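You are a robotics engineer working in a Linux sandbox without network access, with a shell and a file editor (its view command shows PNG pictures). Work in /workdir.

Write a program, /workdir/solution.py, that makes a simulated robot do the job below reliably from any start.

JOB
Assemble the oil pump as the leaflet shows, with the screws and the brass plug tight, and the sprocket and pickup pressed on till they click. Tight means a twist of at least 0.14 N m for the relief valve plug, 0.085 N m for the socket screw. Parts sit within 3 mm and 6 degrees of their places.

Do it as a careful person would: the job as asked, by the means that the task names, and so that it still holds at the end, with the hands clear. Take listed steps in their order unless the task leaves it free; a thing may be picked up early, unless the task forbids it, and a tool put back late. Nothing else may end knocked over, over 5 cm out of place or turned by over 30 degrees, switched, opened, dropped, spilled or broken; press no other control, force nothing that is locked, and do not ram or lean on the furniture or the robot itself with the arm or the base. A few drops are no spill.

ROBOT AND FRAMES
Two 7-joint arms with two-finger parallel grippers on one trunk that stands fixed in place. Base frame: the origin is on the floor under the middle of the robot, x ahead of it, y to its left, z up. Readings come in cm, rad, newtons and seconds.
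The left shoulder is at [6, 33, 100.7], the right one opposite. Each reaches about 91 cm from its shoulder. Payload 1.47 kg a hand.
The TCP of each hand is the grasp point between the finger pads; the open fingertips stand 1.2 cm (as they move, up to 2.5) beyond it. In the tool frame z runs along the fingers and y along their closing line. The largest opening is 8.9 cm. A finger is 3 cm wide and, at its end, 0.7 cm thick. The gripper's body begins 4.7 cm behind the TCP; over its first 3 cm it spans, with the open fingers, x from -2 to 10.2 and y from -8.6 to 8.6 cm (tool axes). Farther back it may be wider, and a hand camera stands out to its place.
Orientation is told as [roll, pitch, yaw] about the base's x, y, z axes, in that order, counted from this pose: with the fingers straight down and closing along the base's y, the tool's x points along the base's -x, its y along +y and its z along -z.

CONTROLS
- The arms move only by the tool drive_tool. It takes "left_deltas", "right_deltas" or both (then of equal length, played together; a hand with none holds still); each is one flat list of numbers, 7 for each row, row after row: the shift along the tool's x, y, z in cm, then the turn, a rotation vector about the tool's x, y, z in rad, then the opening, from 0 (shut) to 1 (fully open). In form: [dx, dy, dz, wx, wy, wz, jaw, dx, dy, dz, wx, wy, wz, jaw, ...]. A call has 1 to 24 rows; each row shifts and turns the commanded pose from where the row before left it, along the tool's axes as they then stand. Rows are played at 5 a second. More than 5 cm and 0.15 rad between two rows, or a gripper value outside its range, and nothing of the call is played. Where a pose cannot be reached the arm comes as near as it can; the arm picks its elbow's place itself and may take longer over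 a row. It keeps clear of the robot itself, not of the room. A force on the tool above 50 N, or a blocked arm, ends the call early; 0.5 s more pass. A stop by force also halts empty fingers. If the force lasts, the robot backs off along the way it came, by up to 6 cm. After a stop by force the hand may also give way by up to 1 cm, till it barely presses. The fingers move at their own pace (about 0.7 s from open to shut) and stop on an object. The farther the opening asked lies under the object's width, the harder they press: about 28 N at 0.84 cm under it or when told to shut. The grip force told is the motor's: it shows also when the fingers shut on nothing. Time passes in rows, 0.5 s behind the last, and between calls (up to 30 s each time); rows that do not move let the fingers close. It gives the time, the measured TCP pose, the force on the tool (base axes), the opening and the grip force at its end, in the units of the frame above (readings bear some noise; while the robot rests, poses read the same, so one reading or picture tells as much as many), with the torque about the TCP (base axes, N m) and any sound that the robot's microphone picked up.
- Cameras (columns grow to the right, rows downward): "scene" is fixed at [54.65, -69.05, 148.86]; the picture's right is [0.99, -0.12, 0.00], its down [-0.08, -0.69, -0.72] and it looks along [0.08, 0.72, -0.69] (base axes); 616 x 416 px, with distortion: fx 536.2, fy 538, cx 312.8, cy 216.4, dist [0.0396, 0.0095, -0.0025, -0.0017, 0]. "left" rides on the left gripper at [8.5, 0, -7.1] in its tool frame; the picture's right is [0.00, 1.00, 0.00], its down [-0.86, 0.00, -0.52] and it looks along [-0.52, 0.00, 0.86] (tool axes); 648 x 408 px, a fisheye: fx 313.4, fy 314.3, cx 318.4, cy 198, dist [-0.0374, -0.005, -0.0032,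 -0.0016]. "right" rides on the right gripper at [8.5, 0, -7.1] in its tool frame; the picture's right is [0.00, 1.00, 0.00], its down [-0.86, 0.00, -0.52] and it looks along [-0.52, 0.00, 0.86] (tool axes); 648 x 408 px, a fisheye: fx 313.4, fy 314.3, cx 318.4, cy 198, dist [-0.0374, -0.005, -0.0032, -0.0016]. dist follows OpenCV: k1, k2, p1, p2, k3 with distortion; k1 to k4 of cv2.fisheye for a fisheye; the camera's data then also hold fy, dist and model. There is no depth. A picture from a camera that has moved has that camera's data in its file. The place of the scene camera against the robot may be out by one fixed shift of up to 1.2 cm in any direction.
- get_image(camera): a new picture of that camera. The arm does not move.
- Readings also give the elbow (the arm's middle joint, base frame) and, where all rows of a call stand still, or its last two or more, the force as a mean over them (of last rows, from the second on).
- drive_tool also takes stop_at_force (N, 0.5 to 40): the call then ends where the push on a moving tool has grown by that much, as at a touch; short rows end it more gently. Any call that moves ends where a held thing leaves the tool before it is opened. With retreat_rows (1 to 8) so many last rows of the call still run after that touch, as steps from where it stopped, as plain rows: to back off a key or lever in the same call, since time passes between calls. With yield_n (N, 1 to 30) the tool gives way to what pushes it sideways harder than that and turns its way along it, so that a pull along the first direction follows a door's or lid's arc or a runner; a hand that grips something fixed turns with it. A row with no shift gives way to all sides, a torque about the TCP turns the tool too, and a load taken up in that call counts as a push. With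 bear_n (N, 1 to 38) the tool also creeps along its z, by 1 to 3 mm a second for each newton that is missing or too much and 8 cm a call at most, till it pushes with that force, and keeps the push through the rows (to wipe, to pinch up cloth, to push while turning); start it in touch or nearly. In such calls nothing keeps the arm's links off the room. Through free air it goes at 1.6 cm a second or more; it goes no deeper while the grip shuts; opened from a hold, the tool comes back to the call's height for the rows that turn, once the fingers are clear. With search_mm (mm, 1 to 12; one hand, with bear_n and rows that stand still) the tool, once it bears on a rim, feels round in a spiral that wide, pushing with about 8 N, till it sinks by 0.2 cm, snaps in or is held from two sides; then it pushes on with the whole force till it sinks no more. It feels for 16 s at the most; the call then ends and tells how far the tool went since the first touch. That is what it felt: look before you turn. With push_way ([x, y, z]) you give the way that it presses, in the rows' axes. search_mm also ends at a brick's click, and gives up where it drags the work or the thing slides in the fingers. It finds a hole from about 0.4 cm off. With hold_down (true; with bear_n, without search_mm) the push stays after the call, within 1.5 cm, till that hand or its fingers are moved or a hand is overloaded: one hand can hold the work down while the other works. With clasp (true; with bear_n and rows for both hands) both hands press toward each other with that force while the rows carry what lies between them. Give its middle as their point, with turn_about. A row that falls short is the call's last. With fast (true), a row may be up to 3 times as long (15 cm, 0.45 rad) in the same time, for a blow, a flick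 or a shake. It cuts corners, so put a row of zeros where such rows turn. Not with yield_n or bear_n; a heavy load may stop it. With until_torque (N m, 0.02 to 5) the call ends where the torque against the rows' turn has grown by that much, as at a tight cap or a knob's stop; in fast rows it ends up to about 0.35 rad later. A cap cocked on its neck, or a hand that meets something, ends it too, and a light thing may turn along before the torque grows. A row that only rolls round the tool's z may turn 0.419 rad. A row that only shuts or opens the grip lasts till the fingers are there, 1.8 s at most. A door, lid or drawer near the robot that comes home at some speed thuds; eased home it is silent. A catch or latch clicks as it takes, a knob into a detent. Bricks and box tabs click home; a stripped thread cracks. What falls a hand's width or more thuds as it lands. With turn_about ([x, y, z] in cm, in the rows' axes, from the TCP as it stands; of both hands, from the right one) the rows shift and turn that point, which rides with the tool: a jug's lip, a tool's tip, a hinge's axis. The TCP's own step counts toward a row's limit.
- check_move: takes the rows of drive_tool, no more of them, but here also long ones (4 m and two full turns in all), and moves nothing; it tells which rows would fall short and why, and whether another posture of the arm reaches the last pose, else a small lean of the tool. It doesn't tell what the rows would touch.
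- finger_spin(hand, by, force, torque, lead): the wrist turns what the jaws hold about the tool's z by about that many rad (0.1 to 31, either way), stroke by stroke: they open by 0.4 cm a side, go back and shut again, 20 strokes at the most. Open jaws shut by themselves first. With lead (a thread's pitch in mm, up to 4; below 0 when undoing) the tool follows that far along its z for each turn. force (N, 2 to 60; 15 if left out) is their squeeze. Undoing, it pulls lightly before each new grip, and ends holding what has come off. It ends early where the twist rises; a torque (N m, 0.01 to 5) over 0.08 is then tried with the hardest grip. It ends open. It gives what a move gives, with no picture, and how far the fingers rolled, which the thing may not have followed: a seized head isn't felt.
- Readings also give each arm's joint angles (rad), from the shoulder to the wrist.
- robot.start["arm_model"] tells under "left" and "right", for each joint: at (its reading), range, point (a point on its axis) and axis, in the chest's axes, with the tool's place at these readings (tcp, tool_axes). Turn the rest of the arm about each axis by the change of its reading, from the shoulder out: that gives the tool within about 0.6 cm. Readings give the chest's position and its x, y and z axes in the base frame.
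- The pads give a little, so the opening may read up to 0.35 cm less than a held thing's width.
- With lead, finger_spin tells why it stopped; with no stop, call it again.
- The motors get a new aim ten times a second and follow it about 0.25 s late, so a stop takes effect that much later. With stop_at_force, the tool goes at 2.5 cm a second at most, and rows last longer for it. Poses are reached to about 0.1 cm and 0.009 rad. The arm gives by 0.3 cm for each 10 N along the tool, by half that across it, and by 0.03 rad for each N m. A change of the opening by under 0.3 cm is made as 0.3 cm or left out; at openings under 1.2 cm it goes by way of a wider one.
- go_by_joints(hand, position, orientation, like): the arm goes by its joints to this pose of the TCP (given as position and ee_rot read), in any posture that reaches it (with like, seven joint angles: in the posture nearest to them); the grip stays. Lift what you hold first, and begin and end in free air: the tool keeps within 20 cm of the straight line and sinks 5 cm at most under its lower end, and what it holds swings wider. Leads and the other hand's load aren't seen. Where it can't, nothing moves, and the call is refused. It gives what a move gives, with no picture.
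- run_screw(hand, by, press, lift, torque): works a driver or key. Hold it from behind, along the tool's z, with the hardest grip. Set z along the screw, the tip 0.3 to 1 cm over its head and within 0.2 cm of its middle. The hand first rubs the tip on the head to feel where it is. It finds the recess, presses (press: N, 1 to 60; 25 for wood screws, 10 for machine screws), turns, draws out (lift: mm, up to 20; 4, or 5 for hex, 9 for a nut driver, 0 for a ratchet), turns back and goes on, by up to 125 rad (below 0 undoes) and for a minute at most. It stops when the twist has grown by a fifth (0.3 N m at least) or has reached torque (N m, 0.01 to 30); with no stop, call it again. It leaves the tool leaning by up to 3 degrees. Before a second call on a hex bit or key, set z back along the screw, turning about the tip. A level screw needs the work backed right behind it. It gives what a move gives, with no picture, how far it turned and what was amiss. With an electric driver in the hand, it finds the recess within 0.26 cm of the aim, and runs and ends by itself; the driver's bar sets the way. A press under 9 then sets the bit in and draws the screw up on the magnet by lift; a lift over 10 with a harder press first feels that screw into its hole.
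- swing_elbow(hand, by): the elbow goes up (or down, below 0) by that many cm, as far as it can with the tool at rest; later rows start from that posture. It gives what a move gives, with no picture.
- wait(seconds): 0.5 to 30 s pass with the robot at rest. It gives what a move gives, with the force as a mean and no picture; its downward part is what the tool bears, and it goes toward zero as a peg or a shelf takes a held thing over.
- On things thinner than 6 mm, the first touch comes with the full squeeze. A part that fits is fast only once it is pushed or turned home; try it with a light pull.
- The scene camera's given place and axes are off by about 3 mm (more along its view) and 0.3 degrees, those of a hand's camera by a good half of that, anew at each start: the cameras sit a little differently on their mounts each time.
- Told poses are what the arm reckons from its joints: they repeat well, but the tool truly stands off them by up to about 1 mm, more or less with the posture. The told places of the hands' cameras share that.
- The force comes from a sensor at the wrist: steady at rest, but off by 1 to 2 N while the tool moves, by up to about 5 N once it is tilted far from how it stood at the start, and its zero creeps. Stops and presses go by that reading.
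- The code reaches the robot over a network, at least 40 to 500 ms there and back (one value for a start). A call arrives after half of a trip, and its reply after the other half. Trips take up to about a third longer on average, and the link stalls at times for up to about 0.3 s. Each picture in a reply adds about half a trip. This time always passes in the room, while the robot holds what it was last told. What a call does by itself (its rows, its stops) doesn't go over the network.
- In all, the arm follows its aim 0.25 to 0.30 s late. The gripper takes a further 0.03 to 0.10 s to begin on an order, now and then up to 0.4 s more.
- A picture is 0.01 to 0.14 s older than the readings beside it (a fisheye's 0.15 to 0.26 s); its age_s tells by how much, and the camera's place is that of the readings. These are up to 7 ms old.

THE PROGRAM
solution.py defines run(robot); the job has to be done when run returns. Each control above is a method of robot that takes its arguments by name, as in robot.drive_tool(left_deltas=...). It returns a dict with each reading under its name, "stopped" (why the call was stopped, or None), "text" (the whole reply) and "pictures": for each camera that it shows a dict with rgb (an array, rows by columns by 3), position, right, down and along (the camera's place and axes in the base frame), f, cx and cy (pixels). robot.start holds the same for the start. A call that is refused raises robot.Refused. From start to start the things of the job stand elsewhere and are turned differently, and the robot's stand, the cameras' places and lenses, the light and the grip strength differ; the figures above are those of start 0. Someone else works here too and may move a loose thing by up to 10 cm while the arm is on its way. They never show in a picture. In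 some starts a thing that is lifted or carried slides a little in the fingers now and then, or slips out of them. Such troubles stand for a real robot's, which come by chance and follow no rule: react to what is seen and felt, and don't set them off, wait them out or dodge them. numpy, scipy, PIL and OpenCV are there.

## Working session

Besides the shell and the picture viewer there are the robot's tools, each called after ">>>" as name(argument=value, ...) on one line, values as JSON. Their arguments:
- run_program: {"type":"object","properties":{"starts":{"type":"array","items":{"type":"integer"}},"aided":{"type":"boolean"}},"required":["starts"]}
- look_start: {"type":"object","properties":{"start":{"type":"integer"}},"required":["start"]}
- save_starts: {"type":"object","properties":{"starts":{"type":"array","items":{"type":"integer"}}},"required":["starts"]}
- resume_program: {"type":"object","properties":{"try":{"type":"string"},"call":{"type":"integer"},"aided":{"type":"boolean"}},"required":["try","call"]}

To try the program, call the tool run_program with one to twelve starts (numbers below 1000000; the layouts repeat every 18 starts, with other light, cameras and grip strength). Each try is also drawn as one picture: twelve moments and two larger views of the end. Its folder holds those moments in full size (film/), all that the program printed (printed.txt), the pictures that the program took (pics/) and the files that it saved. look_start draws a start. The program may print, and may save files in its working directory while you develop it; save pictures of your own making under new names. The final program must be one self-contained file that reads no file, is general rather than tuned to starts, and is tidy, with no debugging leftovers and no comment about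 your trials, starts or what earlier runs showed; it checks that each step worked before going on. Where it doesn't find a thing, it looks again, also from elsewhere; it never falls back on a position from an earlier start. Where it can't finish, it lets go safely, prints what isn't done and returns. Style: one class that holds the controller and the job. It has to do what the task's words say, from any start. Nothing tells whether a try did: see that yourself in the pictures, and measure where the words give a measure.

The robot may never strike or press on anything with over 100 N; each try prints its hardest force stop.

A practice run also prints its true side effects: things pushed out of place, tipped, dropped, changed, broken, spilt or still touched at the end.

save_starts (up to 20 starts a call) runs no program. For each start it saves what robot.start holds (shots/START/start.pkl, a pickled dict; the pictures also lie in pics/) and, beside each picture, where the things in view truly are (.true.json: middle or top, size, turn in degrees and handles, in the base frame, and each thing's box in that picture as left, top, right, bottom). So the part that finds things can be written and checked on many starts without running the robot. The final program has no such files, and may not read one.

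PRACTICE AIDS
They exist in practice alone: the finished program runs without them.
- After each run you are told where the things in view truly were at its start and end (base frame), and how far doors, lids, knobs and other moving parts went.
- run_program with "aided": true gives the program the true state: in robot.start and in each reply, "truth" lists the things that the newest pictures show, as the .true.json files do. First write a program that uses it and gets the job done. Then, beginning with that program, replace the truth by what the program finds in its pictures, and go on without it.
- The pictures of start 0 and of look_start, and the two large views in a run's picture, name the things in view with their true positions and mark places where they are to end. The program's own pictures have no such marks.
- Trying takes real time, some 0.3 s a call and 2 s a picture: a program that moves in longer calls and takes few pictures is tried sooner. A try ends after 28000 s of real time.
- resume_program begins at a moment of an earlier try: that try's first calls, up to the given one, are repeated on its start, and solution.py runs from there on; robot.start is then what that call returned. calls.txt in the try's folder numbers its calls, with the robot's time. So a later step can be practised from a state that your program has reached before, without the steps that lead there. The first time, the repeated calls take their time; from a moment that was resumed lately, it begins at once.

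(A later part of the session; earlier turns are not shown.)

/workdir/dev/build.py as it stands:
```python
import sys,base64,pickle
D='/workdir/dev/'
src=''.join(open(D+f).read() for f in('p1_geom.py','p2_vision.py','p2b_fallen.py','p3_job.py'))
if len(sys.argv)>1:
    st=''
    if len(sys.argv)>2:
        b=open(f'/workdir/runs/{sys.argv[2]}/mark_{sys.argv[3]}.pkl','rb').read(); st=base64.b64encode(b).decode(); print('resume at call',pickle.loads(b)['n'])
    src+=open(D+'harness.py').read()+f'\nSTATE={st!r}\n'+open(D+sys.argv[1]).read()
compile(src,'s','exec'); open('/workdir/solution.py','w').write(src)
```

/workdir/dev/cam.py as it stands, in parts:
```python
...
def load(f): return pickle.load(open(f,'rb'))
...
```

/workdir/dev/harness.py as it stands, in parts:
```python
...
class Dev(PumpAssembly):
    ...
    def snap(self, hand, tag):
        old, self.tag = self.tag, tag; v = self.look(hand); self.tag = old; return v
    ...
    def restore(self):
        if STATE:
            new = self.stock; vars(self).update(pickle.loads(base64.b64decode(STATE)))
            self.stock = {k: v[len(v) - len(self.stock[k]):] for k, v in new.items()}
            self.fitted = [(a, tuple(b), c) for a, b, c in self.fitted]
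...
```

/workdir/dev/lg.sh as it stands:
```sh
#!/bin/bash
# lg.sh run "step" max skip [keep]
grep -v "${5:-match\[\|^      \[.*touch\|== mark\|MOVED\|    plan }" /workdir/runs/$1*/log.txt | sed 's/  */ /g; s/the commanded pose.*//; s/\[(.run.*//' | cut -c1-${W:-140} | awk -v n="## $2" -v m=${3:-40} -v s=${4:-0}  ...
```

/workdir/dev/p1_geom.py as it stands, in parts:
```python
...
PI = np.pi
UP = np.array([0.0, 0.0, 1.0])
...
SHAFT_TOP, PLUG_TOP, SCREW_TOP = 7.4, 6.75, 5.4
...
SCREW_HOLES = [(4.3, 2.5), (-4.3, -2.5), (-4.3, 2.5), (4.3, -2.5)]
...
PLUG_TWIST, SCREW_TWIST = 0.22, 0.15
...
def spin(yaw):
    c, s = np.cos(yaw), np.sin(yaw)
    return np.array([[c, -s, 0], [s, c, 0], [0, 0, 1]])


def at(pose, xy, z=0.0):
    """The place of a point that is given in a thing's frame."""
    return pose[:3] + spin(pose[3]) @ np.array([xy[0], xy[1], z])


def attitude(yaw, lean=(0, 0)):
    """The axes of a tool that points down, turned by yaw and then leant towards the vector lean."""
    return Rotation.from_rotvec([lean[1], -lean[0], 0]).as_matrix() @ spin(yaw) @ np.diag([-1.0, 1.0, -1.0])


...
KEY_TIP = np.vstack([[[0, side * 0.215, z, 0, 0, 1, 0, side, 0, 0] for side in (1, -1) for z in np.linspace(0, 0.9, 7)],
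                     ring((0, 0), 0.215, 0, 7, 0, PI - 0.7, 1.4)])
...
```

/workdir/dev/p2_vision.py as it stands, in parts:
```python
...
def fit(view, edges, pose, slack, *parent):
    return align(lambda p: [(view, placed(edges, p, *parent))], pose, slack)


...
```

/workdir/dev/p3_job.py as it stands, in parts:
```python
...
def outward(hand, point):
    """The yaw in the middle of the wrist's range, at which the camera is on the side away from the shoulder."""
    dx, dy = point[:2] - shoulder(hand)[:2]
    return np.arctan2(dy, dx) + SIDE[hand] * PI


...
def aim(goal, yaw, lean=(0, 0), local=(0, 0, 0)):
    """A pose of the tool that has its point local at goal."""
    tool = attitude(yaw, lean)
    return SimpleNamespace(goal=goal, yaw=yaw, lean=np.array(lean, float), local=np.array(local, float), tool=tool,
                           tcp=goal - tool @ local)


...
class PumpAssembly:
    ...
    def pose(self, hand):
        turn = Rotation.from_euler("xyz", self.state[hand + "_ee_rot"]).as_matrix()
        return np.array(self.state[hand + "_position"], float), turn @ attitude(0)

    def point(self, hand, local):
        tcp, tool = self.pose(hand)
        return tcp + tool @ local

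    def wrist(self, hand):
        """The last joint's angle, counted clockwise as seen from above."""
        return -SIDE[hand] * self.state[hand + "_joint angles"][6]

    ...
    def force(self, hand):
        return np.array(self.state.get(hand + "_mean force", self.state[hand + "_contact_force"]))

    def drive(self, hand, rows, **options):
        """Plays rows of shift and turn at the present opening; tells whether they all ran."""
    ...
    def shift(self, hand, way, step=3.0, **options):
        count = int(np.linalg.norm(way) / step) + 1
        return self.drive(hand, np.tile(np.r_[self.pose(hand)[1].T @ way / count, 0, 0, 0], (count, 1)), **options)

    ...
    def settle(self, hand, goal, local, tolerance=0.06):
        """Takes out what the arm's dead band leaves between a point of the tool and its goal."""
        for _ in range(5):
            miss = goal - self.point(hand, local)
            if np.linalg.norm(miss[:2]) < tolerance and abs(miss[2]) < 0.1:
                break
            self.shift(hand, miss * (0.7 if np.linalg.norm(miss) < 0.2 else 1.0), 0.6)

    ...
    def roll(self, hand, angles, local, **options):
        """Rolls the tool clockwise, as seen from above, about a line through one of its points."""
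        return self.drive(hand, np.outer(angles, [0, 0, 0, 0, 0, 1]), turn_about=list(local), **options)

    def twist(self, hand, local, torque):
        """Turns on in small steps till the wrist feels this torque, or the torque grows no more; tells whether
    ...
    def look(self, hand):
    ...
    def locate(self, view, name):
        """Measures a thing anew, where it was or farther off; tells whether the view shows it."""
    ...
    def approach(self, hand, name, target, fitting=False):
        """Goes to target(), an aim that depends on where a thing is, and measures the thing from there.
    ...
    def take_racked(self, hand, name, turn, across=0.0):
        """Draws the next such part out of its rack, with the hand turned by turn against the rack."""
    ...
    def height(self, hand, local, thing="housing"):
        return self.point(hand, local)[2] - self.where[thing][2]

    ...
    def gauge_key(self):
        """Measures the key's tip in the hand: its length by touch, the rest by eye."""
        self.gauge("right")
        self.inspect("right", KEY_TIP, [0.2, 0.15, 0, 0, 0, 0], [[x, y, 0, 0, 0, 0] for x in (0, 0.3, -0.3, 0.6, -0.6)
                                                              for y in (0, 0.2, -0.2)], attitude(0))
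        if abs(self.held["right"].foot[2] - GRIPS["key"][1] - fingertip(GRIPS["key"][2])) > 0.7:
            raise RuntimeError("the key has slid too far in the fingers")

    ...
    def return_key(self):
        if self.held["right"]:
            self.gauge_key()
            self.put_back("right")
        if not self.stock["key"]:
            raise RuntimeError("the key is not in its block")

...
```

View /workdir/dev/v.png

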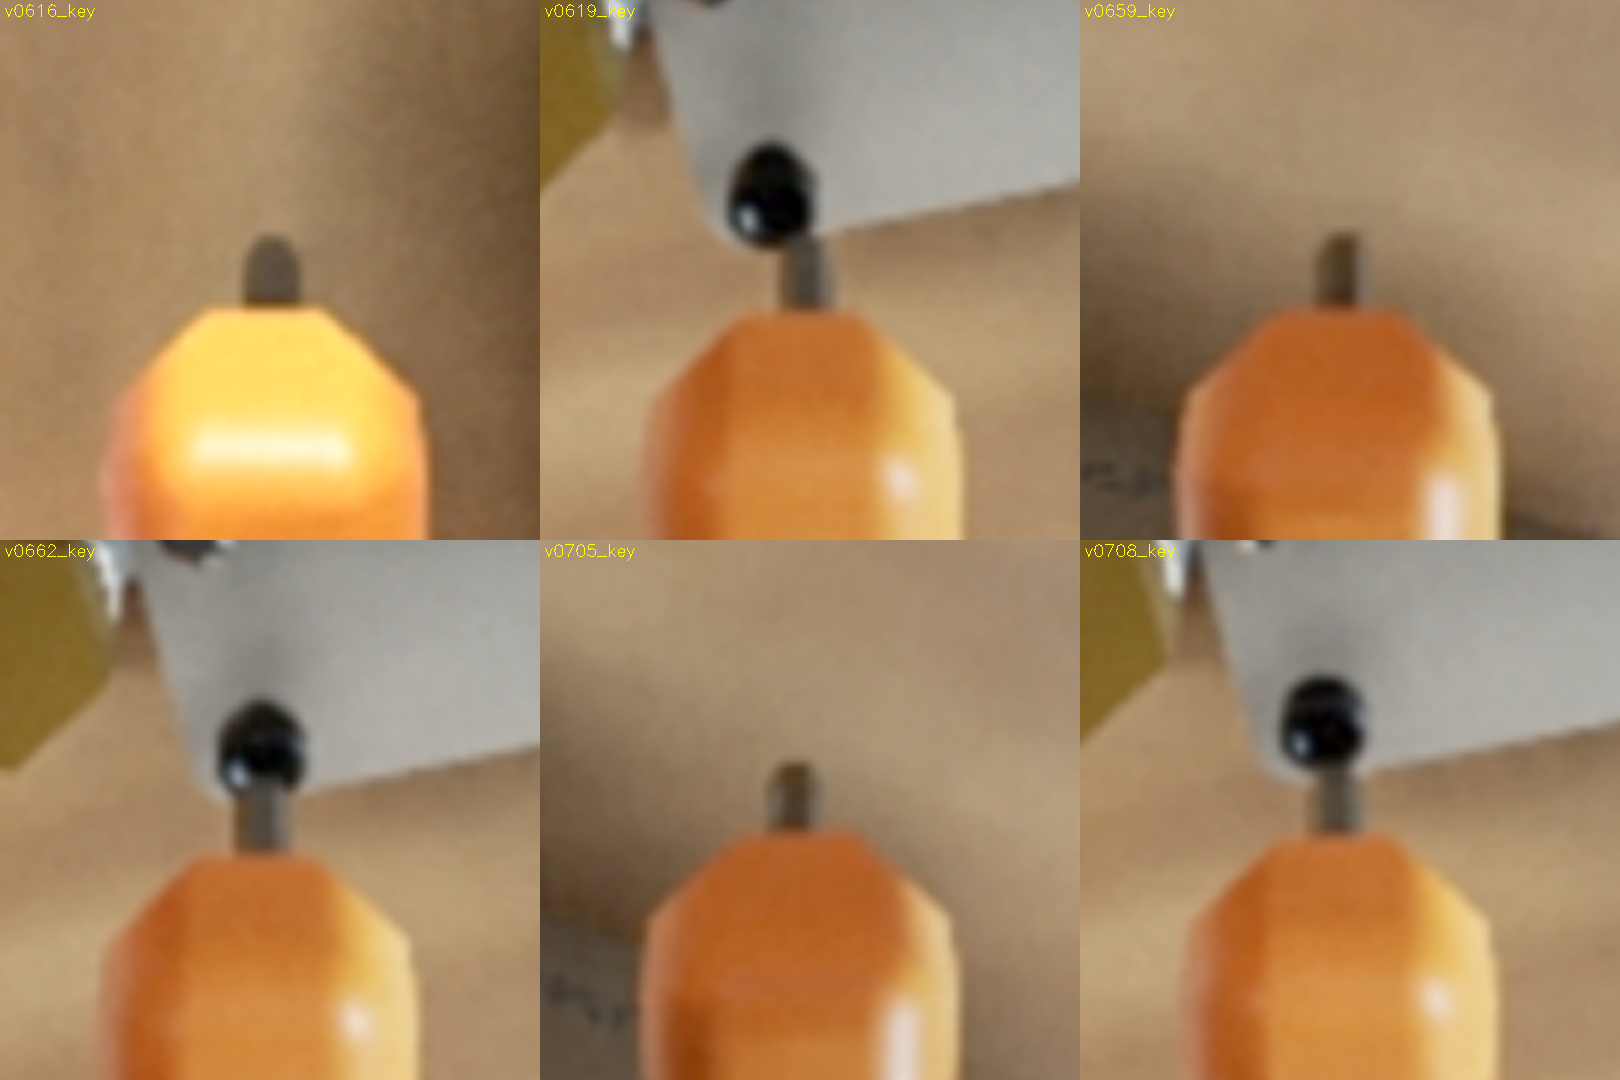

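View /workdir/dev/v2.png

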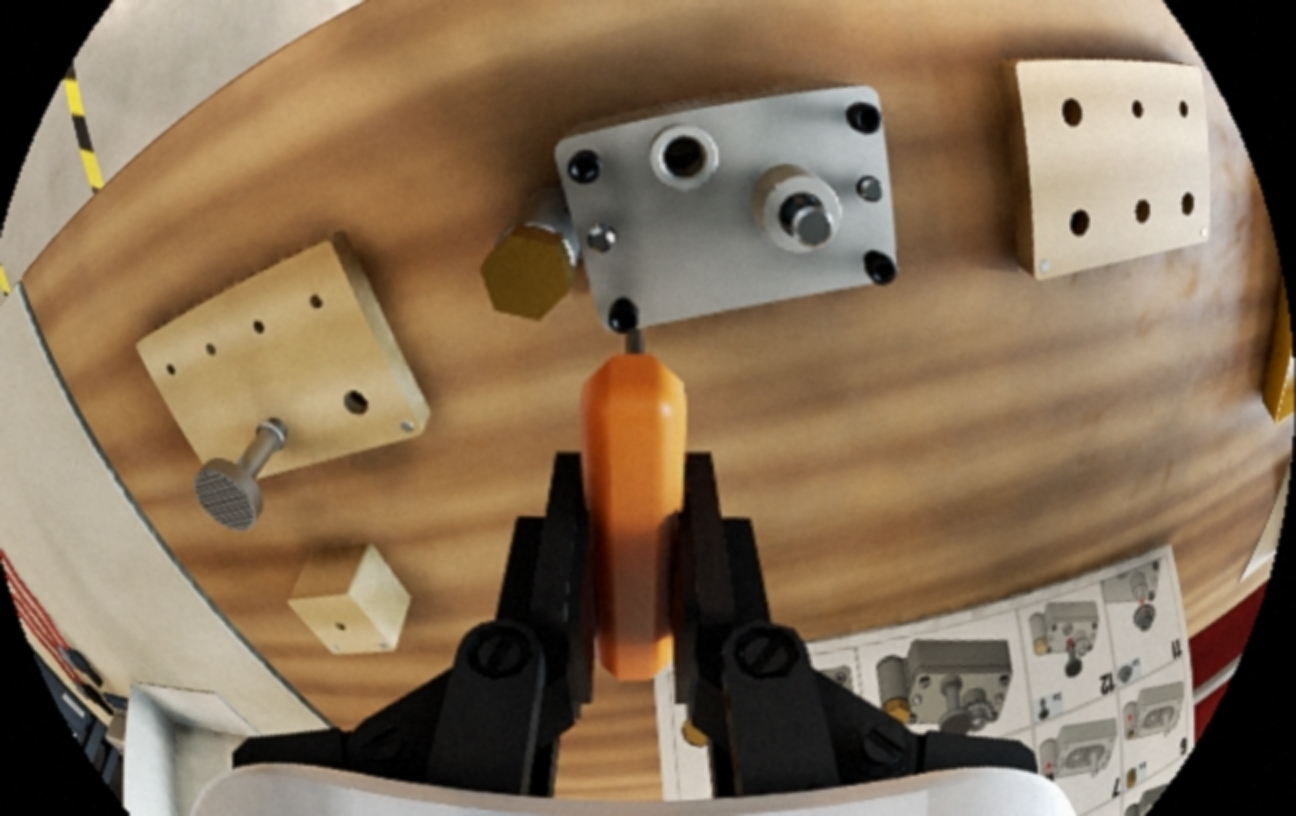

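```bash
cd /workdir/dev && cat > e14.py <<'E'
def run(robot):
    j=Dev(robot); j.restore(); import sys
    out=sys.stdout; sys.stdout=open('log.txt','w',buffering=1)
    h='right'; stroke=5*PI/3
    try:
        j.take_racked(h,'key',-PI/2); j.gauge_key(); held=j.held[h]
        def rel(local):
            p=j.where['housing']; return (j.point(h,local)-at(p,hole))@spin(p[3])
        def log(tag):
            print('  %-7s tip'%tag, rel(held.foot),'axis',rel([0,0,held.foot[2]])[:2],'F',j.force(h)@spin(j.where['housing'][3]),'q',np.array(j.state['right_joint angles']).round(3).tolist(), 't %.0f'%j.state['clock'])
        def target(z):
            place=at(j.where['housing'],hole,z); return aim(place,outward(h,place)+2.4,local=held.foot)
        for k,hole in enumerate(SCREW_HOLES):
            print('## screw',k)
            j.approach(h,'housing',lambda: target(SCREW_TOP+1.2),fitting=True)
            j.roll(h,[(-stroke/2-j.wrist(h))/4]*4,[0,0,0]); head=SCREW_TOP
            for s in range(11):
                j.tag='s%d_%d'%(k,s); v=j.look(h); j.locate(v,'housing')
                ch,share=max((fit(v,KEY_TIP,st,[0.2,0.15,0,0,0,0],(j.point(h,held.foot),v.tool@attitude(0))) for st in [[x,0,0,0,0,0] for x in (0,.2,-.2)]),key=lambda r:r[1])
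                if share>0.4: held.foot=held.foot+attitude(0)@ch[:3]
                print(' stroke',s,'foot',held.foot,'%.2f'%share); log('hover')
                j.shift(h,target(head+0.45).goal-j.point(h,held.foot),0.4); log('near')
                j.settle(h,target(head+0.15).goal,held.foot,0.04); log('settled')
                j.drive(h,np.zeros((5,6)),bear_n=3); log('touch')
                j.snap(h,'touch%d_%d'%(k,s))
                free=j.drive(h,np.outer([0.15]*8+[0],[0,0,0,0,0,1]),bear_n=4,until_torque=0.06); log('1.2')
                if free:
                    rows=np.outer([0]+[(stroke-1.2)/10]*10+[0],[0,0,0,0,0,1.0])
                    if k%2==0: rows[0,:2]=-rel([0,0,held.foot[2]])[:2]@(spin(j.where['housing'][3]).T@j.pose(h)[1])[:2,:2]
                    free=j.drive(h,rows,bear_n=4,until_torque=0.06); log('full')
                depth=j.height(h,held.foot)
                if not free and j.twist(h,held.foot,SCREW_TWIST):
                    j.shift(h,1.8*UP,0.3); break
                if depth<head-0.2: head=depth+0.36
                j.shift(h,(head+1.2-depth)*UP,0.4); log('lifted')
                n=min(5,round((j.wrist(h)+stroke/2)/(PI/3)))
                j.roll(h,[-PI/9]*3*n+[0],[0,0,0])
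            j.gauge_key()
        j.return_key()
    except Exception as e:
        traceback.print_exc(file=sys.stdout)
    sys.stdout=out
E
python3 build.py e14.py 030_start105 16
```

```text
resume at call 598
```

>>> resume_program(try="030_start105", call=598, aided=true)

```text
start 105: the program ran to its end; ended at 1427 s after 339 calls; force stops 1, the hardest at 50 N; side effects: none; picture: runs/031_start105/film.png
truly, at the start (base frame, cm): pump housing middle [71.2, -2.6, 76.7], turned -77.0 degrees; dowel pin middle [59.0, 23.0, 75.9], turned -90.0 degrees; dowel pin middle [59.0, 19.0, 75.9], turned -90.0 degrees; idler spindle middle [59.0, 14.5, 76.2], turned -90.0 degrees; idler gear middle [81.1, 9.8, 75.1], turned -123.0 degrees; drive gear middle [64.0, 14.5, 78.2], turned -90.0 degrees; relief plunger middle [64.0, 23.0, 75.6], turned -90.0 degrees; relief spring middle [64.0, 19.0, 75.8], turned -90.0 degrees; pump cover middle [72.3, 25.3, 75.3], turned -74.0 degrees; socket screw middle [58.9, -18.1, 75.8], turned -90.0 degrees; socket screw middle [58.9, -21.7, 75.8], turned -90.0 degrees; socket screw middle [58.9, -25.3, 75.8], turned -90.0 degrees; socket screw middle [58.9, -28.9, 75.8], turned -90.0 degrees; relief valve plug middle [63.9, -18.7, 75.8], turned -90.0 degrees; drive sprocket middle [82.7, -6.9, 74.8], turned -66.0 degrees; oil pickup middle [63.9, -23.9, 77.9], turned -90.0 degrees
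truly, at the end (base frame, cm): pump housing middle [59.4, -5.1, 76.7], turned -87.0 degrees; dowel pin middle [59.1, 0.6, 77.6], turned -78.0 degrees; dowel pin middle [59.6, -8.2, 77.6], turned -90.0 degrees; idler spindle middle [59.4, -5.4, 75.8], turned -101.0 degrees; idler gear middle [59.4, -5.4, 76.3], turned 96.0 degrees; drive gear middle [59.3, -2.2, 77.9], turned -73.0 degrees; relief plunger middle [59.7, -10.4, 75.4], turned -86.0 degrees; relief spring middle [59.6, -10.4, 77.4], turned -89.0 degrees; pump cover middle [59.3, -3.8, 78.7], turned -87.0 degrees; socket screw middle [62.1, -8.0, 77.7], turned -106.0 degrees; socket screw middle [56.6, 0.4, 78.2], turned -126.0 degrees; socket screw middle [61.6, 0.6, 78.3], turned -89.0 degrees; socket screw middle [57.1, -8.2, 78.3], turned -86.0 degrees; relief valve plug middle [59.7, -10.4, 79.7], turned -146.0 degrees; drive sprocket middle [82.7, -6.9, 74.8], turned -66.0 degrees; oil pickup middle [63.9, -23.9, 77.9], turned -90.0 degrees
```

```bash
cd /workdir/dev; grep -v "match\[\|MOVED\|true\[" /workdir/runs/031_start105/log.txt | sed 's/  */ /g; s/the commanded pose.*//' | cut -c1-170 | head -75
```

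```text
 grip right key 1.6 [ 0.2 0.02 -0.81] [ 0.04 -0.02 10.68]
 [612 969s] drive_tool stopped in row 19 (right hand): touch 
 gauge [ 0. -0. -0.07]
 inspect [-0.06 -0. 10.61] [-0.1 0.02 0. ] [0. 0. 0.]
## screw 0
 stroke 0 foot [-0.06 -0.08 10.61] 1.00
 hover tip [-0.25 0.45 6.62] axis [-0.31 0.38] F [-0. 0.28 -1.29] q [0.042, 0.667, 0.595, 1.372, -0.382, 1.215, -2.585] t 978
 near tip [-0.05 0.03 5.83] axis [-0.11 -0.04] F [-0.03 0.6 -0.9 ] q [0.03, 0.656, 0.597, 1.415, -0.382, 1.185, -2.58] t 980
 settled tip [-0.01 -0.04 5.58] axis [-0.08 -0.11] F [ 0.08 0.3 -1.3 ] q [0.028, 0.656, 0.597, 1.422, -0.382, 1.178, -2.58] t 982
 touch tip [0.04 0.05 5.28] axis [-0.03 -0.03] F [ 0.72 -0.16 1.37] q [0.031, 0.661, 0.593, 1.422, -0.386, 1.175, -2.578] t 984
 1.2 tip [ 0.01 -0.08 5.26] axis [-0.08 -0.05] F [-0.01 0.2 3.1 ] q [0.173, 0.609, 0.386, 1.438, -0.241, 1.136, -1.461] t 987
 full tip [-0.06 0.08 4.95] axis [-0.03 -0.01] F [-0.55 -1.03 3.5 ] q [0.686, 0.604, -0.309, 1.44, 0.19, 1.126, 2.33] t 991
 lifted tip [0.01 0.04 6.2 ] axis [ 0.04 -0.05] F [-0.32 0.48 -1.5 ] q [0.682, 0.592, -0.309, 1.421, 0.185, 1.157, 2.325] t 992
 stroke 1 foot [-0.04 -0.14 10.61] 0.86
 hover tip [ 0.18 -0. 6.18] axis [ 0.05 -0.06] F [ 0.2 -0.02 -1.18] q [0.026, 0.649, 0.597, 1.414, -0.374, 1.19, -2.588] t 997
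 near tip [-0.03 -0.06 5.83] axis [-0.16 -0.12] F [-0.01 0.2 -1.6 ] q [0.031, 0.656, 0.595, 1.415, -0.377, 1.185, -2.583] t 999
 settled tip [ 0.01 -0.02 5.44] axis [-0.11 -0.08] F [-0.5 -0.02 -1.5 ] q [0.031, 0.661, 0.593, 1.419, -0.38, 1.176, -2.581] t 1000
 touch tip [0.1 0.02 4.94] axis [-0.03 -0.05] F [ 0.61 -0.36 0.39] q [0.033, 0.668, 0.59, 1.421, -0.384, 1.171, -2.581] t 1001
 1.2 tip [ 0. -0.1 4.92] axis [-0.11 -0.01] F [ 0.96 -1.25 3.6 ] q [0.182, 0.627, 0.379, 1.419, -0.244, 1.148, -1.463] t 1005
 full tip [0. 0.13 4.85] axis [-0.01 -0.02] F [ 0.77 -1.46 3.2 ] q [0.686, 0.609, -0.312, 1.433, 0.197, 1.131, 2.316] t 1008
 lifted tip [-0.03 0.12 6.08] axis [-0.04 -0.02] F [-0.51 0.28 -1.2 ] q [0.688, 0.595, -0.314, 1.421, 0.192, 1.154, 2.318] t 1010
 stroke 2 foot [-0.07 -0.15 10.61] 0.86
 hover tip [0.1 0.04 6.05] axis [-0.04 -0.05] F [ 0.06 0.24 -1.19] q [0.031, 0.654, 0.593, 1.41, -0.375, 1.19, -2.588] t 1015
 near tip [-0.04 0.03 5.68] axis [-0.18 -0.06] F [ 0.06 0.8 -1.5 ] q [0.035, 0.658, 0.592, 1.414, -0.379, 1.183, -2.585] t 1016
 settled tip [0.07 0.11 5.34] axis [-0.07 0.02] F [-0.11 0.19 -1.4 ] q [0.033, 0.661, 0.59, 1.419, -0.38, 1.176, -2.585] t 1020
 touch tip [0.06 0.05 4.83] axis [-0.08 -0.04] F [ 0.28 -0.26 0.47] q [0.033, 0.667, 0.588, 1.424, -0.384, 1.166, -2.583] t 1022
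 1.2 tip [ 0.04 -0.13 4.81] axis [-0.1 -0.03] F [ 0.02 -0.4 3.2 ] q [0.176, 0.62, 0.38, 1.433, -0.239, 1.134, -1.47] t 1025
 full tip [-0.06 0.12 4.76] axis [-0.05 -0.05] F [-0.47 -0.62 2.5 ] q [0.689, 0.613, -0.316, 1.431, 0.197, 1.131, 2.316] t 1030
 lifted tip [0.07 0.13 6.09] axis [ 0.08 -0.04] F [ 0.09 0.3 -1.6 ] q [0.689, 0.6, -0.319, 1.414, 0.19, 1.162, 2.32] t 1031
 stroke 3 foot [ 0. -0.14 10.61] 0.81
 hover tip [0.09 0.12 6.09] axis [-0.05 0.09] F [-0.25 0.08 -1.46] q [0.03, 0.653, 0.593, 1.414, -0.375, 1.185, -2.597] t 1036
 near tip [ 0.11 -0.07 5.55] axis [-0.04 -0.1 ] F [-0.21 0.19 -1.2 ] q [0.028, 0.653, 0.593, 1.429, -0.377, 1.171, -2.594] t 1037
 settled tip [ 0.06 -0.07 5.26] axis [-0.09 -0.09] F [-0.02 0.3 -1.3 ] q [0.028, 0.656, 0.592, 1.433, -0.379, 1.164, -2.592] t 1041
 touch tip [ 0.08 -0.01 4.79] axis [-0.06 -0.04] F [0.37 0.05 0.62] q [0.031, 0.663, 0.588, 1.433, -0.384, 1.157, -2.588] t 1043
 1.2 tip [ 0.01 -0.14 4.77] axis [-0.07 -0.01] F [ 0.95 -0.95 2.9 ] q [0.18, 0.618, 0.377, 1.44, -0.241, 1.129, -1.468] t 1046
 full tip [-0.02 0.12 4.69] axis [-0.08 -0.02] F [ 0.85 -0.96 3. ] q [0.691, 0.609, -0.318, 1.44, 0.197, 1.122, 2.314] t 1051
 lifted tip [0.08 0.08 5.91] axis [ 0.03 -0.05] F [-0.11 0.29 -1.4 ] q [0.693, 0.593, -0.319, 1.429, 0.192, 1.147, 2.316] t 1052
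 stroke 4 foot [-0.06 -0.16 10.61] 0.95
 hover tip [ 0.14 -0.01 5.91] axis [-0.01 -0.1 ] F [ 0.22 0.13 -1.55] q [0.031, 0.651, 0.592, 1.419, -0.375, 1.183, -2.59] t 1057
 near tip [ 0.02 -0.04 5.46] axis [-0.13 -0.13] F [ 0.07 0.6 -1.3 ] q [0.035, 0.656, 0.59, 1.424, -0.379, 1.175, -2.587] t 1058
 settled tip [-0.08 0.05 5.14] axis [-0.23 -0.04] F [-0.1 -0.01 -1.3 ] q [0.037, 0.663, 0.586, 1.422, -0.382, 1.169, -2.583] t 1062
 touch tip [-0.1 0.05 5.06] axis [-0.25 -0.04] F [ 0.14 -0.56 1.93] q [0.035, 0.665, 0.588, 1.422, -0.382, 1.166, -2.585] t 1064
 1.2 tip [-0.05 -0.09 5.05] axis [-0.18 0.02] F [ 0.2 -0.09 3.8 ] q [0.182, 0.616, 0.377, 1.433, -0.241, 1.134, -1.464] t 1068
 full tip [-0.07 0.14 4.63] axis [-0.07 -0.03] F [ 0.11 -0.09 4.2 ] q [0.695, 0.607, -0.319, 1.447, 0.197, 1.115, 2.318] t 1072
 lifted tip [0.08 0.04 5.75] axis [ 0.08 -0.13] F [-0.12 0.39 -1.6 ] q [0.693, 0.592, -0.319, 1.438, 0.192, 1.14, 2.32] t 1074
 stroke 5 foot [ 0.09 -0.15 10.61] 0.52
 hover tip [ 0.12 -0.18 5.83] axis [-0.04 -0.12] F [-0.18 0.22 -1.32] q [0.03, 0.653, 0.593, 1.421, -0.377, 1.182, -2.592] t 1079
 near tip [ 0.07 -0.02 5.57] axis [-0.09 0.04] F [ 0.53 -0.67 1.4 ] q [0.035, 0.663, 0.59, 1.408, -0.38, 1.183, -2.592] t 1080
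 settled tip [-0.11 0.28 5.55] axis [-0.27 0.34] F [ 1.1 0.06 24.8 ] q [0.024, 0.642, 0.593, 1.452, -0.387, 1.134, -2.58] t 1084
 touch tip [ 0.16 -0.19 5.12] axis [-0. -0.13] F [-1.13 2.38 5.92] q [0.021, 0.642, 0.593, 1.459, -0.382, 1.141, -2.585] t 1086
 1.2 tip [-0.01 -0.31 5.1 ] axis [-0.01 -0.13] F [-0.49 1.78 4.3 ] q [0.171, 0.6, 0.382, 1.461, -0.239, 1.117, -1.464] t 1089
 full tip [ 0.15 -0. 5.02] axis [ 0.02 -0.11] F [-0.6 0.07 4.4 ] q [0.686, 0.595, -0.309, 1.454, 0.192, 1.117, 2.316] t 1094
 lifted tip [ 0.25 -0.22 5.77] axis [ 0.12 -0.33] F [-0.1 0.09 -1.5 ] q [0.689, 0.586, -0.311, 1.443, 0.182, 1.14, 2.325] t 1095
 stroke 6 foot [ 0.21 -0.14 10.61] 0.86
 hover tip [ 0.21 -0.34 5.79] axis [ 0.03 -0.16] F [-0.17 0.34 -1.38] q [0.023, 0.644, 0.599, 1.435, -0.379, 1.176, -2.588] t 1100
 near tip [-0.05 -0.04 5.4 ] axis [-0.22 0.14] F [-0.22 0.39 -1.4 ] q [0.033, 0.663, 0.593, 1.417, -0.386, 1.176, -2.587] t 1101
 settled tip [-0.02 0.07 5.37] axis [-0.19 0.25] F [ 1.02 -0.34 12.2 ] q [0.028, 0.654, 0.593, 1.435, -0.387, 1.157, -2.581] t 1105
 touch tip [0. 0.03 5.37] axis [-0.17 0.21] F [-0.37 1.11 4.87] q [0.026, 0.653, 0.595, 1.436, -0.384, 1.157, -2.585] t 1107
 1.2 tip [-0.16 -0.22 4.99] axis [-0.06 0.01] F [ 0.16 -0.89 2.3 ] q [0.173, 0.609, 0.384, 1.445, -0.244, 1.131, -1.464] t 1111
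 full tip [0.17 0.04 4.93] axis [-0.07 -0.02] F [0.19 0.11 3.2 ] q [0.688, 0.593, -0.307, 1.456, 0.188, 1.114, 2.316] t 1114
 lifted tip [ 0.24 -0.05 5.86] axis [-0. -0.11] F [-0.21 0.19 -1.4 ] q [0.682, 0.59, -0.307, 1.431, 0.187, 1.148, 2.318] t 1116
 stroke 7 foot [ 0.22 -0.17 10.61] 0.71
 hover tip [ 0.2 -0.28 5.81] axis [-0.01 -0.09] F [-0. 0.24 -1.34] q [0.023, 0.649, 0.6, 1.428, -0.38, 1.18, -2.59] t 1121
 near tip [-0.01 0.03 5.45] axis [-0.21 0.21] F [ 0.2 0.01 -1.5 ] q [0.031, 0.663, 0.595, 1.414, -0.386, 1.18, -2.588] t 1122
 settled tip [-0.03 0.01 5.28] axis [-0.24 0.2 ] F [ 0.93 -2.05 6.6 ] q [0.031, 0.668, 0.595, 1.41, -0.386, 1.18, -2.59] t 1126
 touch tip [-0.04 0.01 5.28] axis [-0.25 0.2 ] F [ 0.24 -0.41 3.33] q [0.031, 0.667, 0.595, 1.415, -0.386, 1.175, -2.588] t 1128
 1.2 tip [-0.3 -0.09 5.29] axis [-0.2 0.17] F [-0.23 -1.12 2.6 ] q [0.176, 0.621, 0.386, 1.417, -0.243, 1.152, -1.471] t 1131
 full tip [0.18 0.06 4.87] axis [-0.09 -0.02] F [-0.51 -1.43 2.8 ] q [0.681, 0.606, -0.305, 1.438, 0.194, 1.129, 2.318] t 1135
 lifted tip [0.34 0.12 5.95] axis [0.07 0.03] F [ 0.06 0.61 -1.7 ] q [0.684, 0.59, -0.309, 1.431, 0.183, 1.148, 2.318] t 1136
 stroke 8 foot [ 0.27 -0.13 10.61] 0.86
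 hover tip [ 0.2 -0.18 5.95] axis [0.02 0.06] F [ 0.28 0.21 -1.65] q [0.021, 0.648, 0.6, 1.428, -0.379, 1.18, -2.592] t 1141
 near tip [-0.03 0.03 5.44] axis [-0.2 0.27] F [-0.11 0.09 -1.8 ] q [0.03, 0.663, 0.597, 1.415, -0.386, 1.176, -2.59] t 1142
 settled tip [-0.04 -0.04 5.22] axis [-0.22 0.2 ] F [-0.27 -0.42 4.1 ] q [0.026, 0.663, 0.597, 1.422, -0.384, 1.169, -2.592] t 1146
 touch tip [-0.04 -0.01 5.22] axis [-0.21 0.23] F [-0.48 -0.34 2.96] q [0.024, 0.663, 0.597, 1.424, -0.384, 1.168, -2.592] t 1148
 1.2 tip [-0.29 -0.03 5.22] axis [-0.13 0.22] F [-0.11 -1.31 3.6 ] q [0.171, 0.62, 0.387, 1.422, -0.243, 1.147, -1.478] t 1152
```

```bash
cd /workdir/dev && grep -v "match\[\|MOVED\|hover\|near\|lifted" /workdir/runs/031_start105/log.txt | sed 's/  */ /g; s/the commanded pose.*//; s/ q \[.*\] t / t/' | cut -c1-150 | tail -n +50 | head -110; grep "true\[" /workdir/runs/031_start105/log.txt | head -20
```

```text
 [746 1154s] drive_tool stopped in row 7 (right hand): the torque grew by the amount asked 
 full tip [-0.25 0.22 4.81] axis [-0.04 0.01] F [-0.71 0.05 -0.4 ] t1154
-0.07 -0.01 0.01 0.02 0.13 0.14 0.15 twist True 8 z 4.84
 [758 1173s] drive_tool stopped in row 15 (right hand): touch 
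 gauge [-0. 0. 0.42]
 inspect [ 0.09 0.08 11.03] [-0.17 0.2 0. ] [0. 0. 0.]
## screw 1
 stroke 0 foot [ 0.09 -0.03 11.03] 0.67
 settled tip [ 0.04 -0.07 5.57] axis [-0.01 0.01] F [-0.21 0.19 -1.3 ] t1191
 touch tip [-0.01 -0.01 5.32] axis [-0.07 0.06] F [-0.26 -0.44 1.4 ] t1192
 1.2 tip [-0.11 -0.03 5.28] axis [-0.06 0.05] F [ 0.61 -1.66 4.6 ] t1196
 full tip [-0.04 0. 4.97] axis [-0.13 -0.01] F [-0.32 -1.22 3.9 ] t1200
 stroke 1 foot [ 0.1 -0.14 11.03] 0.90
 settled tip [-0.05 0.11 5.46] axis [-0.21 0.16] F [ 0.17 0.41 -1.2 ] t1212
 touch tip [-0.09 0.11 5.3 ] axis [-0.25 0.16] F [ 0.64 -0.17 1.79] t1214
 1.2 tip [-0.12 -0.07 5.19] axis [-0.13 0.1 ] F [ 1.32 -0.31 2.4 ] t1217
 full tip [0.03 0.21 4.88] axis [-0.09 0.09] F [ 1.22 -0.32 0. ] t1222
 stroke 2 foot [ 0.63 -0.13 11.03] 0.43
 settled tip [0.05 0. 5.38] axis [-0.29 0.55] F [ 0.3 0.02 -1.3 ] t1233
 touch tip [0.02 0.02 4.72] axis [-0.32 0.57] F [ 0.36 0.07 -0.49] t1235
 1.2 tip [-0.74 0.13 4.71] axis [-0.35 0.65] F [-0.42 0.27 3.1 ] t1239
 full tip [0.5 0.77 4.7 ] axis [-0.15 0.76] F [0.85 0.76 3.1 ] t1244
 stroke 3 foot [ 0.63 -0.13 11.03] 0.33
 settled tip [0.02 0.03 5.25] axis [-0.31 0.58] F [ 0.08 0.31 -1.4 ] t1252
 touch tip [-0.01 0.05 5.21] axis [-0.34 0.6 ] F [ 0.84 -0.36 2.28] t1254
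 1.2 tip [-0.81 0.18 5.19] axis [-0.42 0.7 ] F [ 0.07 -1.1 4.2 ] t1258
 full tip [0.3 0.78 5.17] axis [-0.35 0.77] F [-0.16 0.89 3.7 ] t1262
 stroke 4 foot [ 0.52 -0.18 11.03] 0.48
 settled tip [0.02 0.01 5.17] axis [-0.31 0.44] F [ 0.79 3.03 -0.1 ] t1272
 touch tip [-0.13 -0.07 5.16] axis [-0.47 0.37] F [0.93 2.28 2.33] t1273
 1.2 tip [-0.79 0.03 5.13] axis [-0.51 0.51] F [0.29 3.01 3. ] t1277
 full tip [0.3 0.5 5.1] axis [-0.24 0.43] F [2.54 1.69 4. ] t1282
 stroke 5 foot [ 0.31 -0.33 11.03] 0.43
 settled tip [0.03 0.01 5.23] axis [-0.37 0.2 ] F [-0.2 -0.2 -1.4] t1292
 touch tip [0.01 0.08 5.09] axis [-0.39 0.27] F [ 0.26 -0.62 1.67] t1293
 1.2 tip [-0.4 -0.19 5.09] axis [-0.37 0.26] F [ 0.62 -0.99 2.4 ] t1297
 full tip [0.09 0.99 5.08] axis [-0.28 0.73] F [0.06 2.4 3.4 ] t1300
 stroke 6 foot [ 0.61 -0.27 11.03] 0.43
 settled tip [0.04 0.02 5.17] axis [-0.41 0.52] F [-2.88 -1.05 -0.8 ] t1312
 touch tip [0.03 0.01 5.06] axis [-0.42 0.51] F [-2.47 -1.73 1.89] t1314
 1.2 tip [-0.29 0.18 5.05] axis [0.01 0.77] F [ 0.51 -0.69 4. ] t1317
 full tip [0.61 1.19 5.04] axis [-0.05 1.06] F [-0.23 1.5 3.8 ] t1321
 stroke 7 foot [ 1.36 -0.31 11.03] 0.62
 settled tip [-0. -0.02 5.2 ] axis [-0.7 1.19] F [-0.01 0.5 -1.5 ] t1332
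 touch tip [-0.06 0.02 5.03] axis [-0.75 1.23] F [ 0.39 -0.15 1.94] t1334
 1.2 tip [-1.62 0.1 3.89] axis [-0.75 1.19] F [ 0.19 0.4 -1.4 ] t1337
 [875 1342s] drive_tool stopped in row 10 (right hand): the torque grew by the amount asked 
 full tip [-0.12 2.27 0.84] axis [-1.24 1.44] F [0.1 0.1 0. ] t1342
0.00 0.00 0.00 0.00 0.00 0.00 0.00 0.00 0.00 0.00 -0.01 0.00 0.00 0.01 0.00 0.01 0.01 0.01 0.00 twist False 20 z 0.84
 stroke 8 foot [ 1.19 -0.51 11.03] 1.00
 settled tip [0.07 0.11 1.31] axis [-0.74 1.12] F [-2.14 0.9 -1.1 ] t1378
 touch tip [0.08 0.09 0.91] axis [-0.73 1.1 ] F [-1.49 0.09 0.42] t1379
 1.2 tip [-1.24 -0. 0.91] axis [-0.59 1.12] F [ 0.62 -0.37 3.9 ] t1384
 full tip [0.26 1.51 0.87] axis [-1.02 1.31] F [-3.55 1.14 3.5 ] t1389
 stroke 9 foot [ 1.52 -0.49 11.03] 0.43
 settled tip [0.03 0. 1.36] axis [-0.78 1.38] F [-3.72 -1.56 -0.8 ] t1399
 touch tip [0.04 0.06 0.85] axis [-0.77 1.44] F [-3.71 -0.44 -0.12] t1401
 1.2 tip [-1.47 0.36 0.87] axis [-0.49 1.62] F [-0.4 -0.4 3.4] t1406
 full tip [0.83 1.76 0.82] axis [-0.77 1.74] F [-3.29 1.14 3.9 ] t1411
 stroke 10 foot [ 2.29 -0.37 11.03] 0.57
 settled tip [0.01 0.05 1.31] axis [-0.75 2.24] F [-0.11 -0.09 -1.3 ] t1423
 touch tip [-0.01 0.1 1.21] axis [-0.77 2.29] F [ 0.57 -0.62 2.08] t1425
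 [937 1427s] drive_tool stopped in row 3 (right hand): the held thing left the tool 
Traceback (most recent call last):
 File "solution.py", line 1823, in run
 free=j.drive(h,np.outer([0.15]*8+[0],[0,0,0,0,0,1]),bear_n=4,until_torque=0.06); log('1.2')
 File "solution.py", line 650, in drive
 self.call("drive_tool", **{hand + "_deltas": rows[first:first + 24].ravel().tolist()}, **options)
 ~~~~~~~~~^^^^^^^^^^^^^^^^^^^^^^^^^^^^^^^^^^^^^^^^^^^^^^^^^^^^^^^^^^^^^^^^^^^^^^^^^^^^^^^^^^^^^^^^
 File "solution.py", line 1703, in call
 try: super().call(control, **a)
 ~~~~~~~~~~~~^^^^^^^^^^^^^^
 File "solution.py", line 620, in call
 raise RuntimeError(f"the {held.name} slipped out of the {hand} hand")
RuntimeError: the key slipped out of the right hand
```

```bash
cd /workdir/dev && W=170 ./lg.sh 030_start105 "set screw 4" 70 0 "match\[\|== mark\|MOVED\|    plan "; head -3 /workdir/runs/030_start105/calls.txt | cut -c1-200
```

```text
## set screw 4
 grip right screw 0.99 [ 0.26 0.05 -0.79] [ 0.8 -0.01 4.12]
 true[535 846s] screw [-0. -0.02 -0.03] tilt 3 w 0.99 F 27.9
 [537 849s] drive_tool stopped in row 4 (right hand): the held thing left the tool 
!! set screw 4: the screw slipped out of the right hand (537) 
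 round[556] screw [ 58.09 -29. 75. ] 0.45 [ 58.8 -28.82 76.08] tilt 16 TRUE ([58.8, -28.8, 75.8], 10)
 round[566] screw [ 58.8 -28.82 76.08] 0.58 [ 58.8 -28.79 76.08] tilt 17 TRUE ([58.8, -28.8, 75.8], 10)
 grip right screw 0.91 [ 1.07 -0.21 0.23] [0.78 0. 4.1 ]
 true[581 918s] screw [-0.08 -0.03 0.02] tilt 4 w 0.91 F 28.1
 true[590 930s] screw [-0.46 -0.01 0.19] tilt 0 w 0.87 F 27.7
 [590 930s] drive_tool stopped in row 8 (right hand): the force on the tool passed its limit at 50 N (the readings are from after the stop) 
 inserted housing 0.74 of 0.85 calls 7 [0.05 0.04]
 [596 941s] drive_tool stopped in row 14 (right hand): touch 
 excess 0.05
1 3.3 s go_by_joints
2 7.0 s go_by_joints
3 8.1 s wait
```

```bash
cd /workdir/dev && W=170 ./lg.sh 030_start109 "fit dowel 1" 24 0; cat ed.py
```

```text
## fit dowel 1
 grip left dowel 0.81 [0.34 0.04 0.3 ] [-0.88 -0. 3.99]
 true[386 684s] dowel [-0.01 0.05 0.03] tilt 2 w 0.81 F 28.0
!! fit dowel 1: the left arm fell short of its aim (389) 
 true[397 708s] dowel [-0.05 0.05 -0.01] tilt 32 w 0.81 F 27.5
 true[400 713s] dowel [-0.03 0. -0. ] tilt 1 w 0.81 F 27.9
 inserted pin rack 0.70 of 0.75 calls 10 [0.05 0. ]
 grip left dowel 0.81 [0.47 0.02 0.14] [-0.85 -0. 4.01]
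 true[427 747s] dowel [-0.03 0. 0.03] tilt 0 w 0.81 F 27.8
!! fit dowel 1: the left arm fell short of its aim (430) 
 true[438 769s] dowel [-0.01 0.01 0.06] tilt 31 w 0.81 F 28.4
 true[441 774s] dowel [-0.04 0.05 0. ] tilt 1 w 0.81 F 28.0
 inserted pin rack 0.72 of 0.75 calls 5 [ 0.07 -0.02]
 grip left dowel 0.81 [0.41 0.01 0.25] [-0.83 -0. 4.02]
 true[464 806s] dowel [-0.04 0.05 0.05] tilt 2 w 0.81 F 27.8
!! fit dowel 1: the left arm fell short of its aim (467) 
 true[475 829s] dowel [-0.04 0.07 -0.01] tilt 31 w 0.81 F 27.5
 true[478 834s] dowel [-0.05 0. 0.09] tilt 1 w 0.81 F 27.5
 inserted pin rack 0.75 of 0.75 calls 5 [ 0.07 -0.03]
 grip left dowel 0.81 [ 0.9 -0.11 0.17] [-0.79 -0. 3.93]
 true[500 864s] dowel [-0.07 -0.01 0.06] tilt 1 w 0.81 F 27.6
!! fit dowel 1: the left arm fell short of its aim (503) 
 true[511 886s] dowel [-0.08 -0.02 0.02] tilt 32 w 0.81 F 28.4
 true[514 892s] dowel [-0.12 -0.05 -0.02] tilt 0 w 0.81 F 27.5
class F:
    def __init__(s,f): s.f='/workdir/dev/'+f; s.s=open(s.f).read()
    def R(s,a,b,n=1):
        assert s.s.count(a)==n or (n==0 and a in s.s),(s.s.count(a),a)
        s.s=s.s.replace(a,b); return s
    def between(s,a,b,new):
        i=s.s.index(a); j=s.s.index(b,i); s.s=s.s[:i]+new+s.s[j:]; return s
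    def __enter__(s): return s
    def __exit__(s,t,*a):
        if t is None: open(s.f,'w').write(s.s)
```

```bash
cd /workdir/runs/030_start109 && ls | head -8; ls pics | wc -l; ls pics | tail -3; python3 -c "
import json,glob
f=sorted(glob.glob('pics/*left*.json')); f=[g for g in f if 'true' not in g]; print(len(f)); print(json.load(open(f[10])))" | cut -c1-900; grep -n "^##\|!!\|laid\|plan_pick" log.txt | cut -c1-110 | head -24
```

```text
calls.txt
film
film.png
log.txt
mark_1.pkl
mark_2.pkl
mark_3.pkl
mark_4.pkl
186
644_left.png
652_left.json
652_left.png
59
{'position': [60.12, 16.66, 98.99], 'right': [0.9987, -0.051, -0.001], 'down': [-0.0429, -0.8522, 0.5215], 'along': [-0.0274, -0.5208, -0.8533], 'f': 313.4, 'cx': 318.4, 'cy': 198.0, 'fy': 314.3, 'dist': [-0.0374, -0.005, -0.0032, -0.0016], 'model': 'fisheye', 'age_s': 0.192}
1:## ready the arms
3:## find the parts
19:## set up the housing
33:## fit the spindle
38:!! fit the spindle: the spindle slipped out of the left hand (81) [('run', 1807), ('fit_spindle', 1456), ('
45:   plan_pick left aside -1.7 pitch 0 [0. 0. 2.] open 4.1 False 13s
51:   laid [52.7   8.   74.89] pitch -18
54:   plan_pick left aside 0.5 pitch 72 [-1.05  0.    2.04] open 2.1 True 17s
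56:!! fit the spindle: the left hand did not get hold of the spindle (166) [('run', 1806), ('regroup', 1356), 
63:   plan_pick left aside -2.4 pitch -18 [0.7  0.   2.19] open 2.1 True 13s
83:## fit the idler gear
106:## fit the drive gear
119:## fit dowel 1
123:!! fit dowel 1: the left arm fell short of its aim (389) [('run', 1807), ('fit_dowel', 1482), ('insert', 1
133:!! fit dowel 1: the left arm fell short of its aim (430) [('run', 1807), ('fit_dowel', 1482), ('insert', 1
143:!! fit dowel 1: the left arm fell short of its aim (467) [('run', 1807), ('fit_dowel', 1482), ('insert', 1
153:!! fit dowel 1: the left arm fell short of its aim (503) [('run', 1807), ('fit_dowel', 1482), ('insert', 1
165:!! fit dowel 1: the left arm fell short of its aim (544) [('run', 1807), ('fit_dowel', 1482), ('insert', 1
181:!! fit dowel 1: the left arm fell short of its aim (605) [('run', 1807), ('fit_dowel', 1482), ('insert', 1
```

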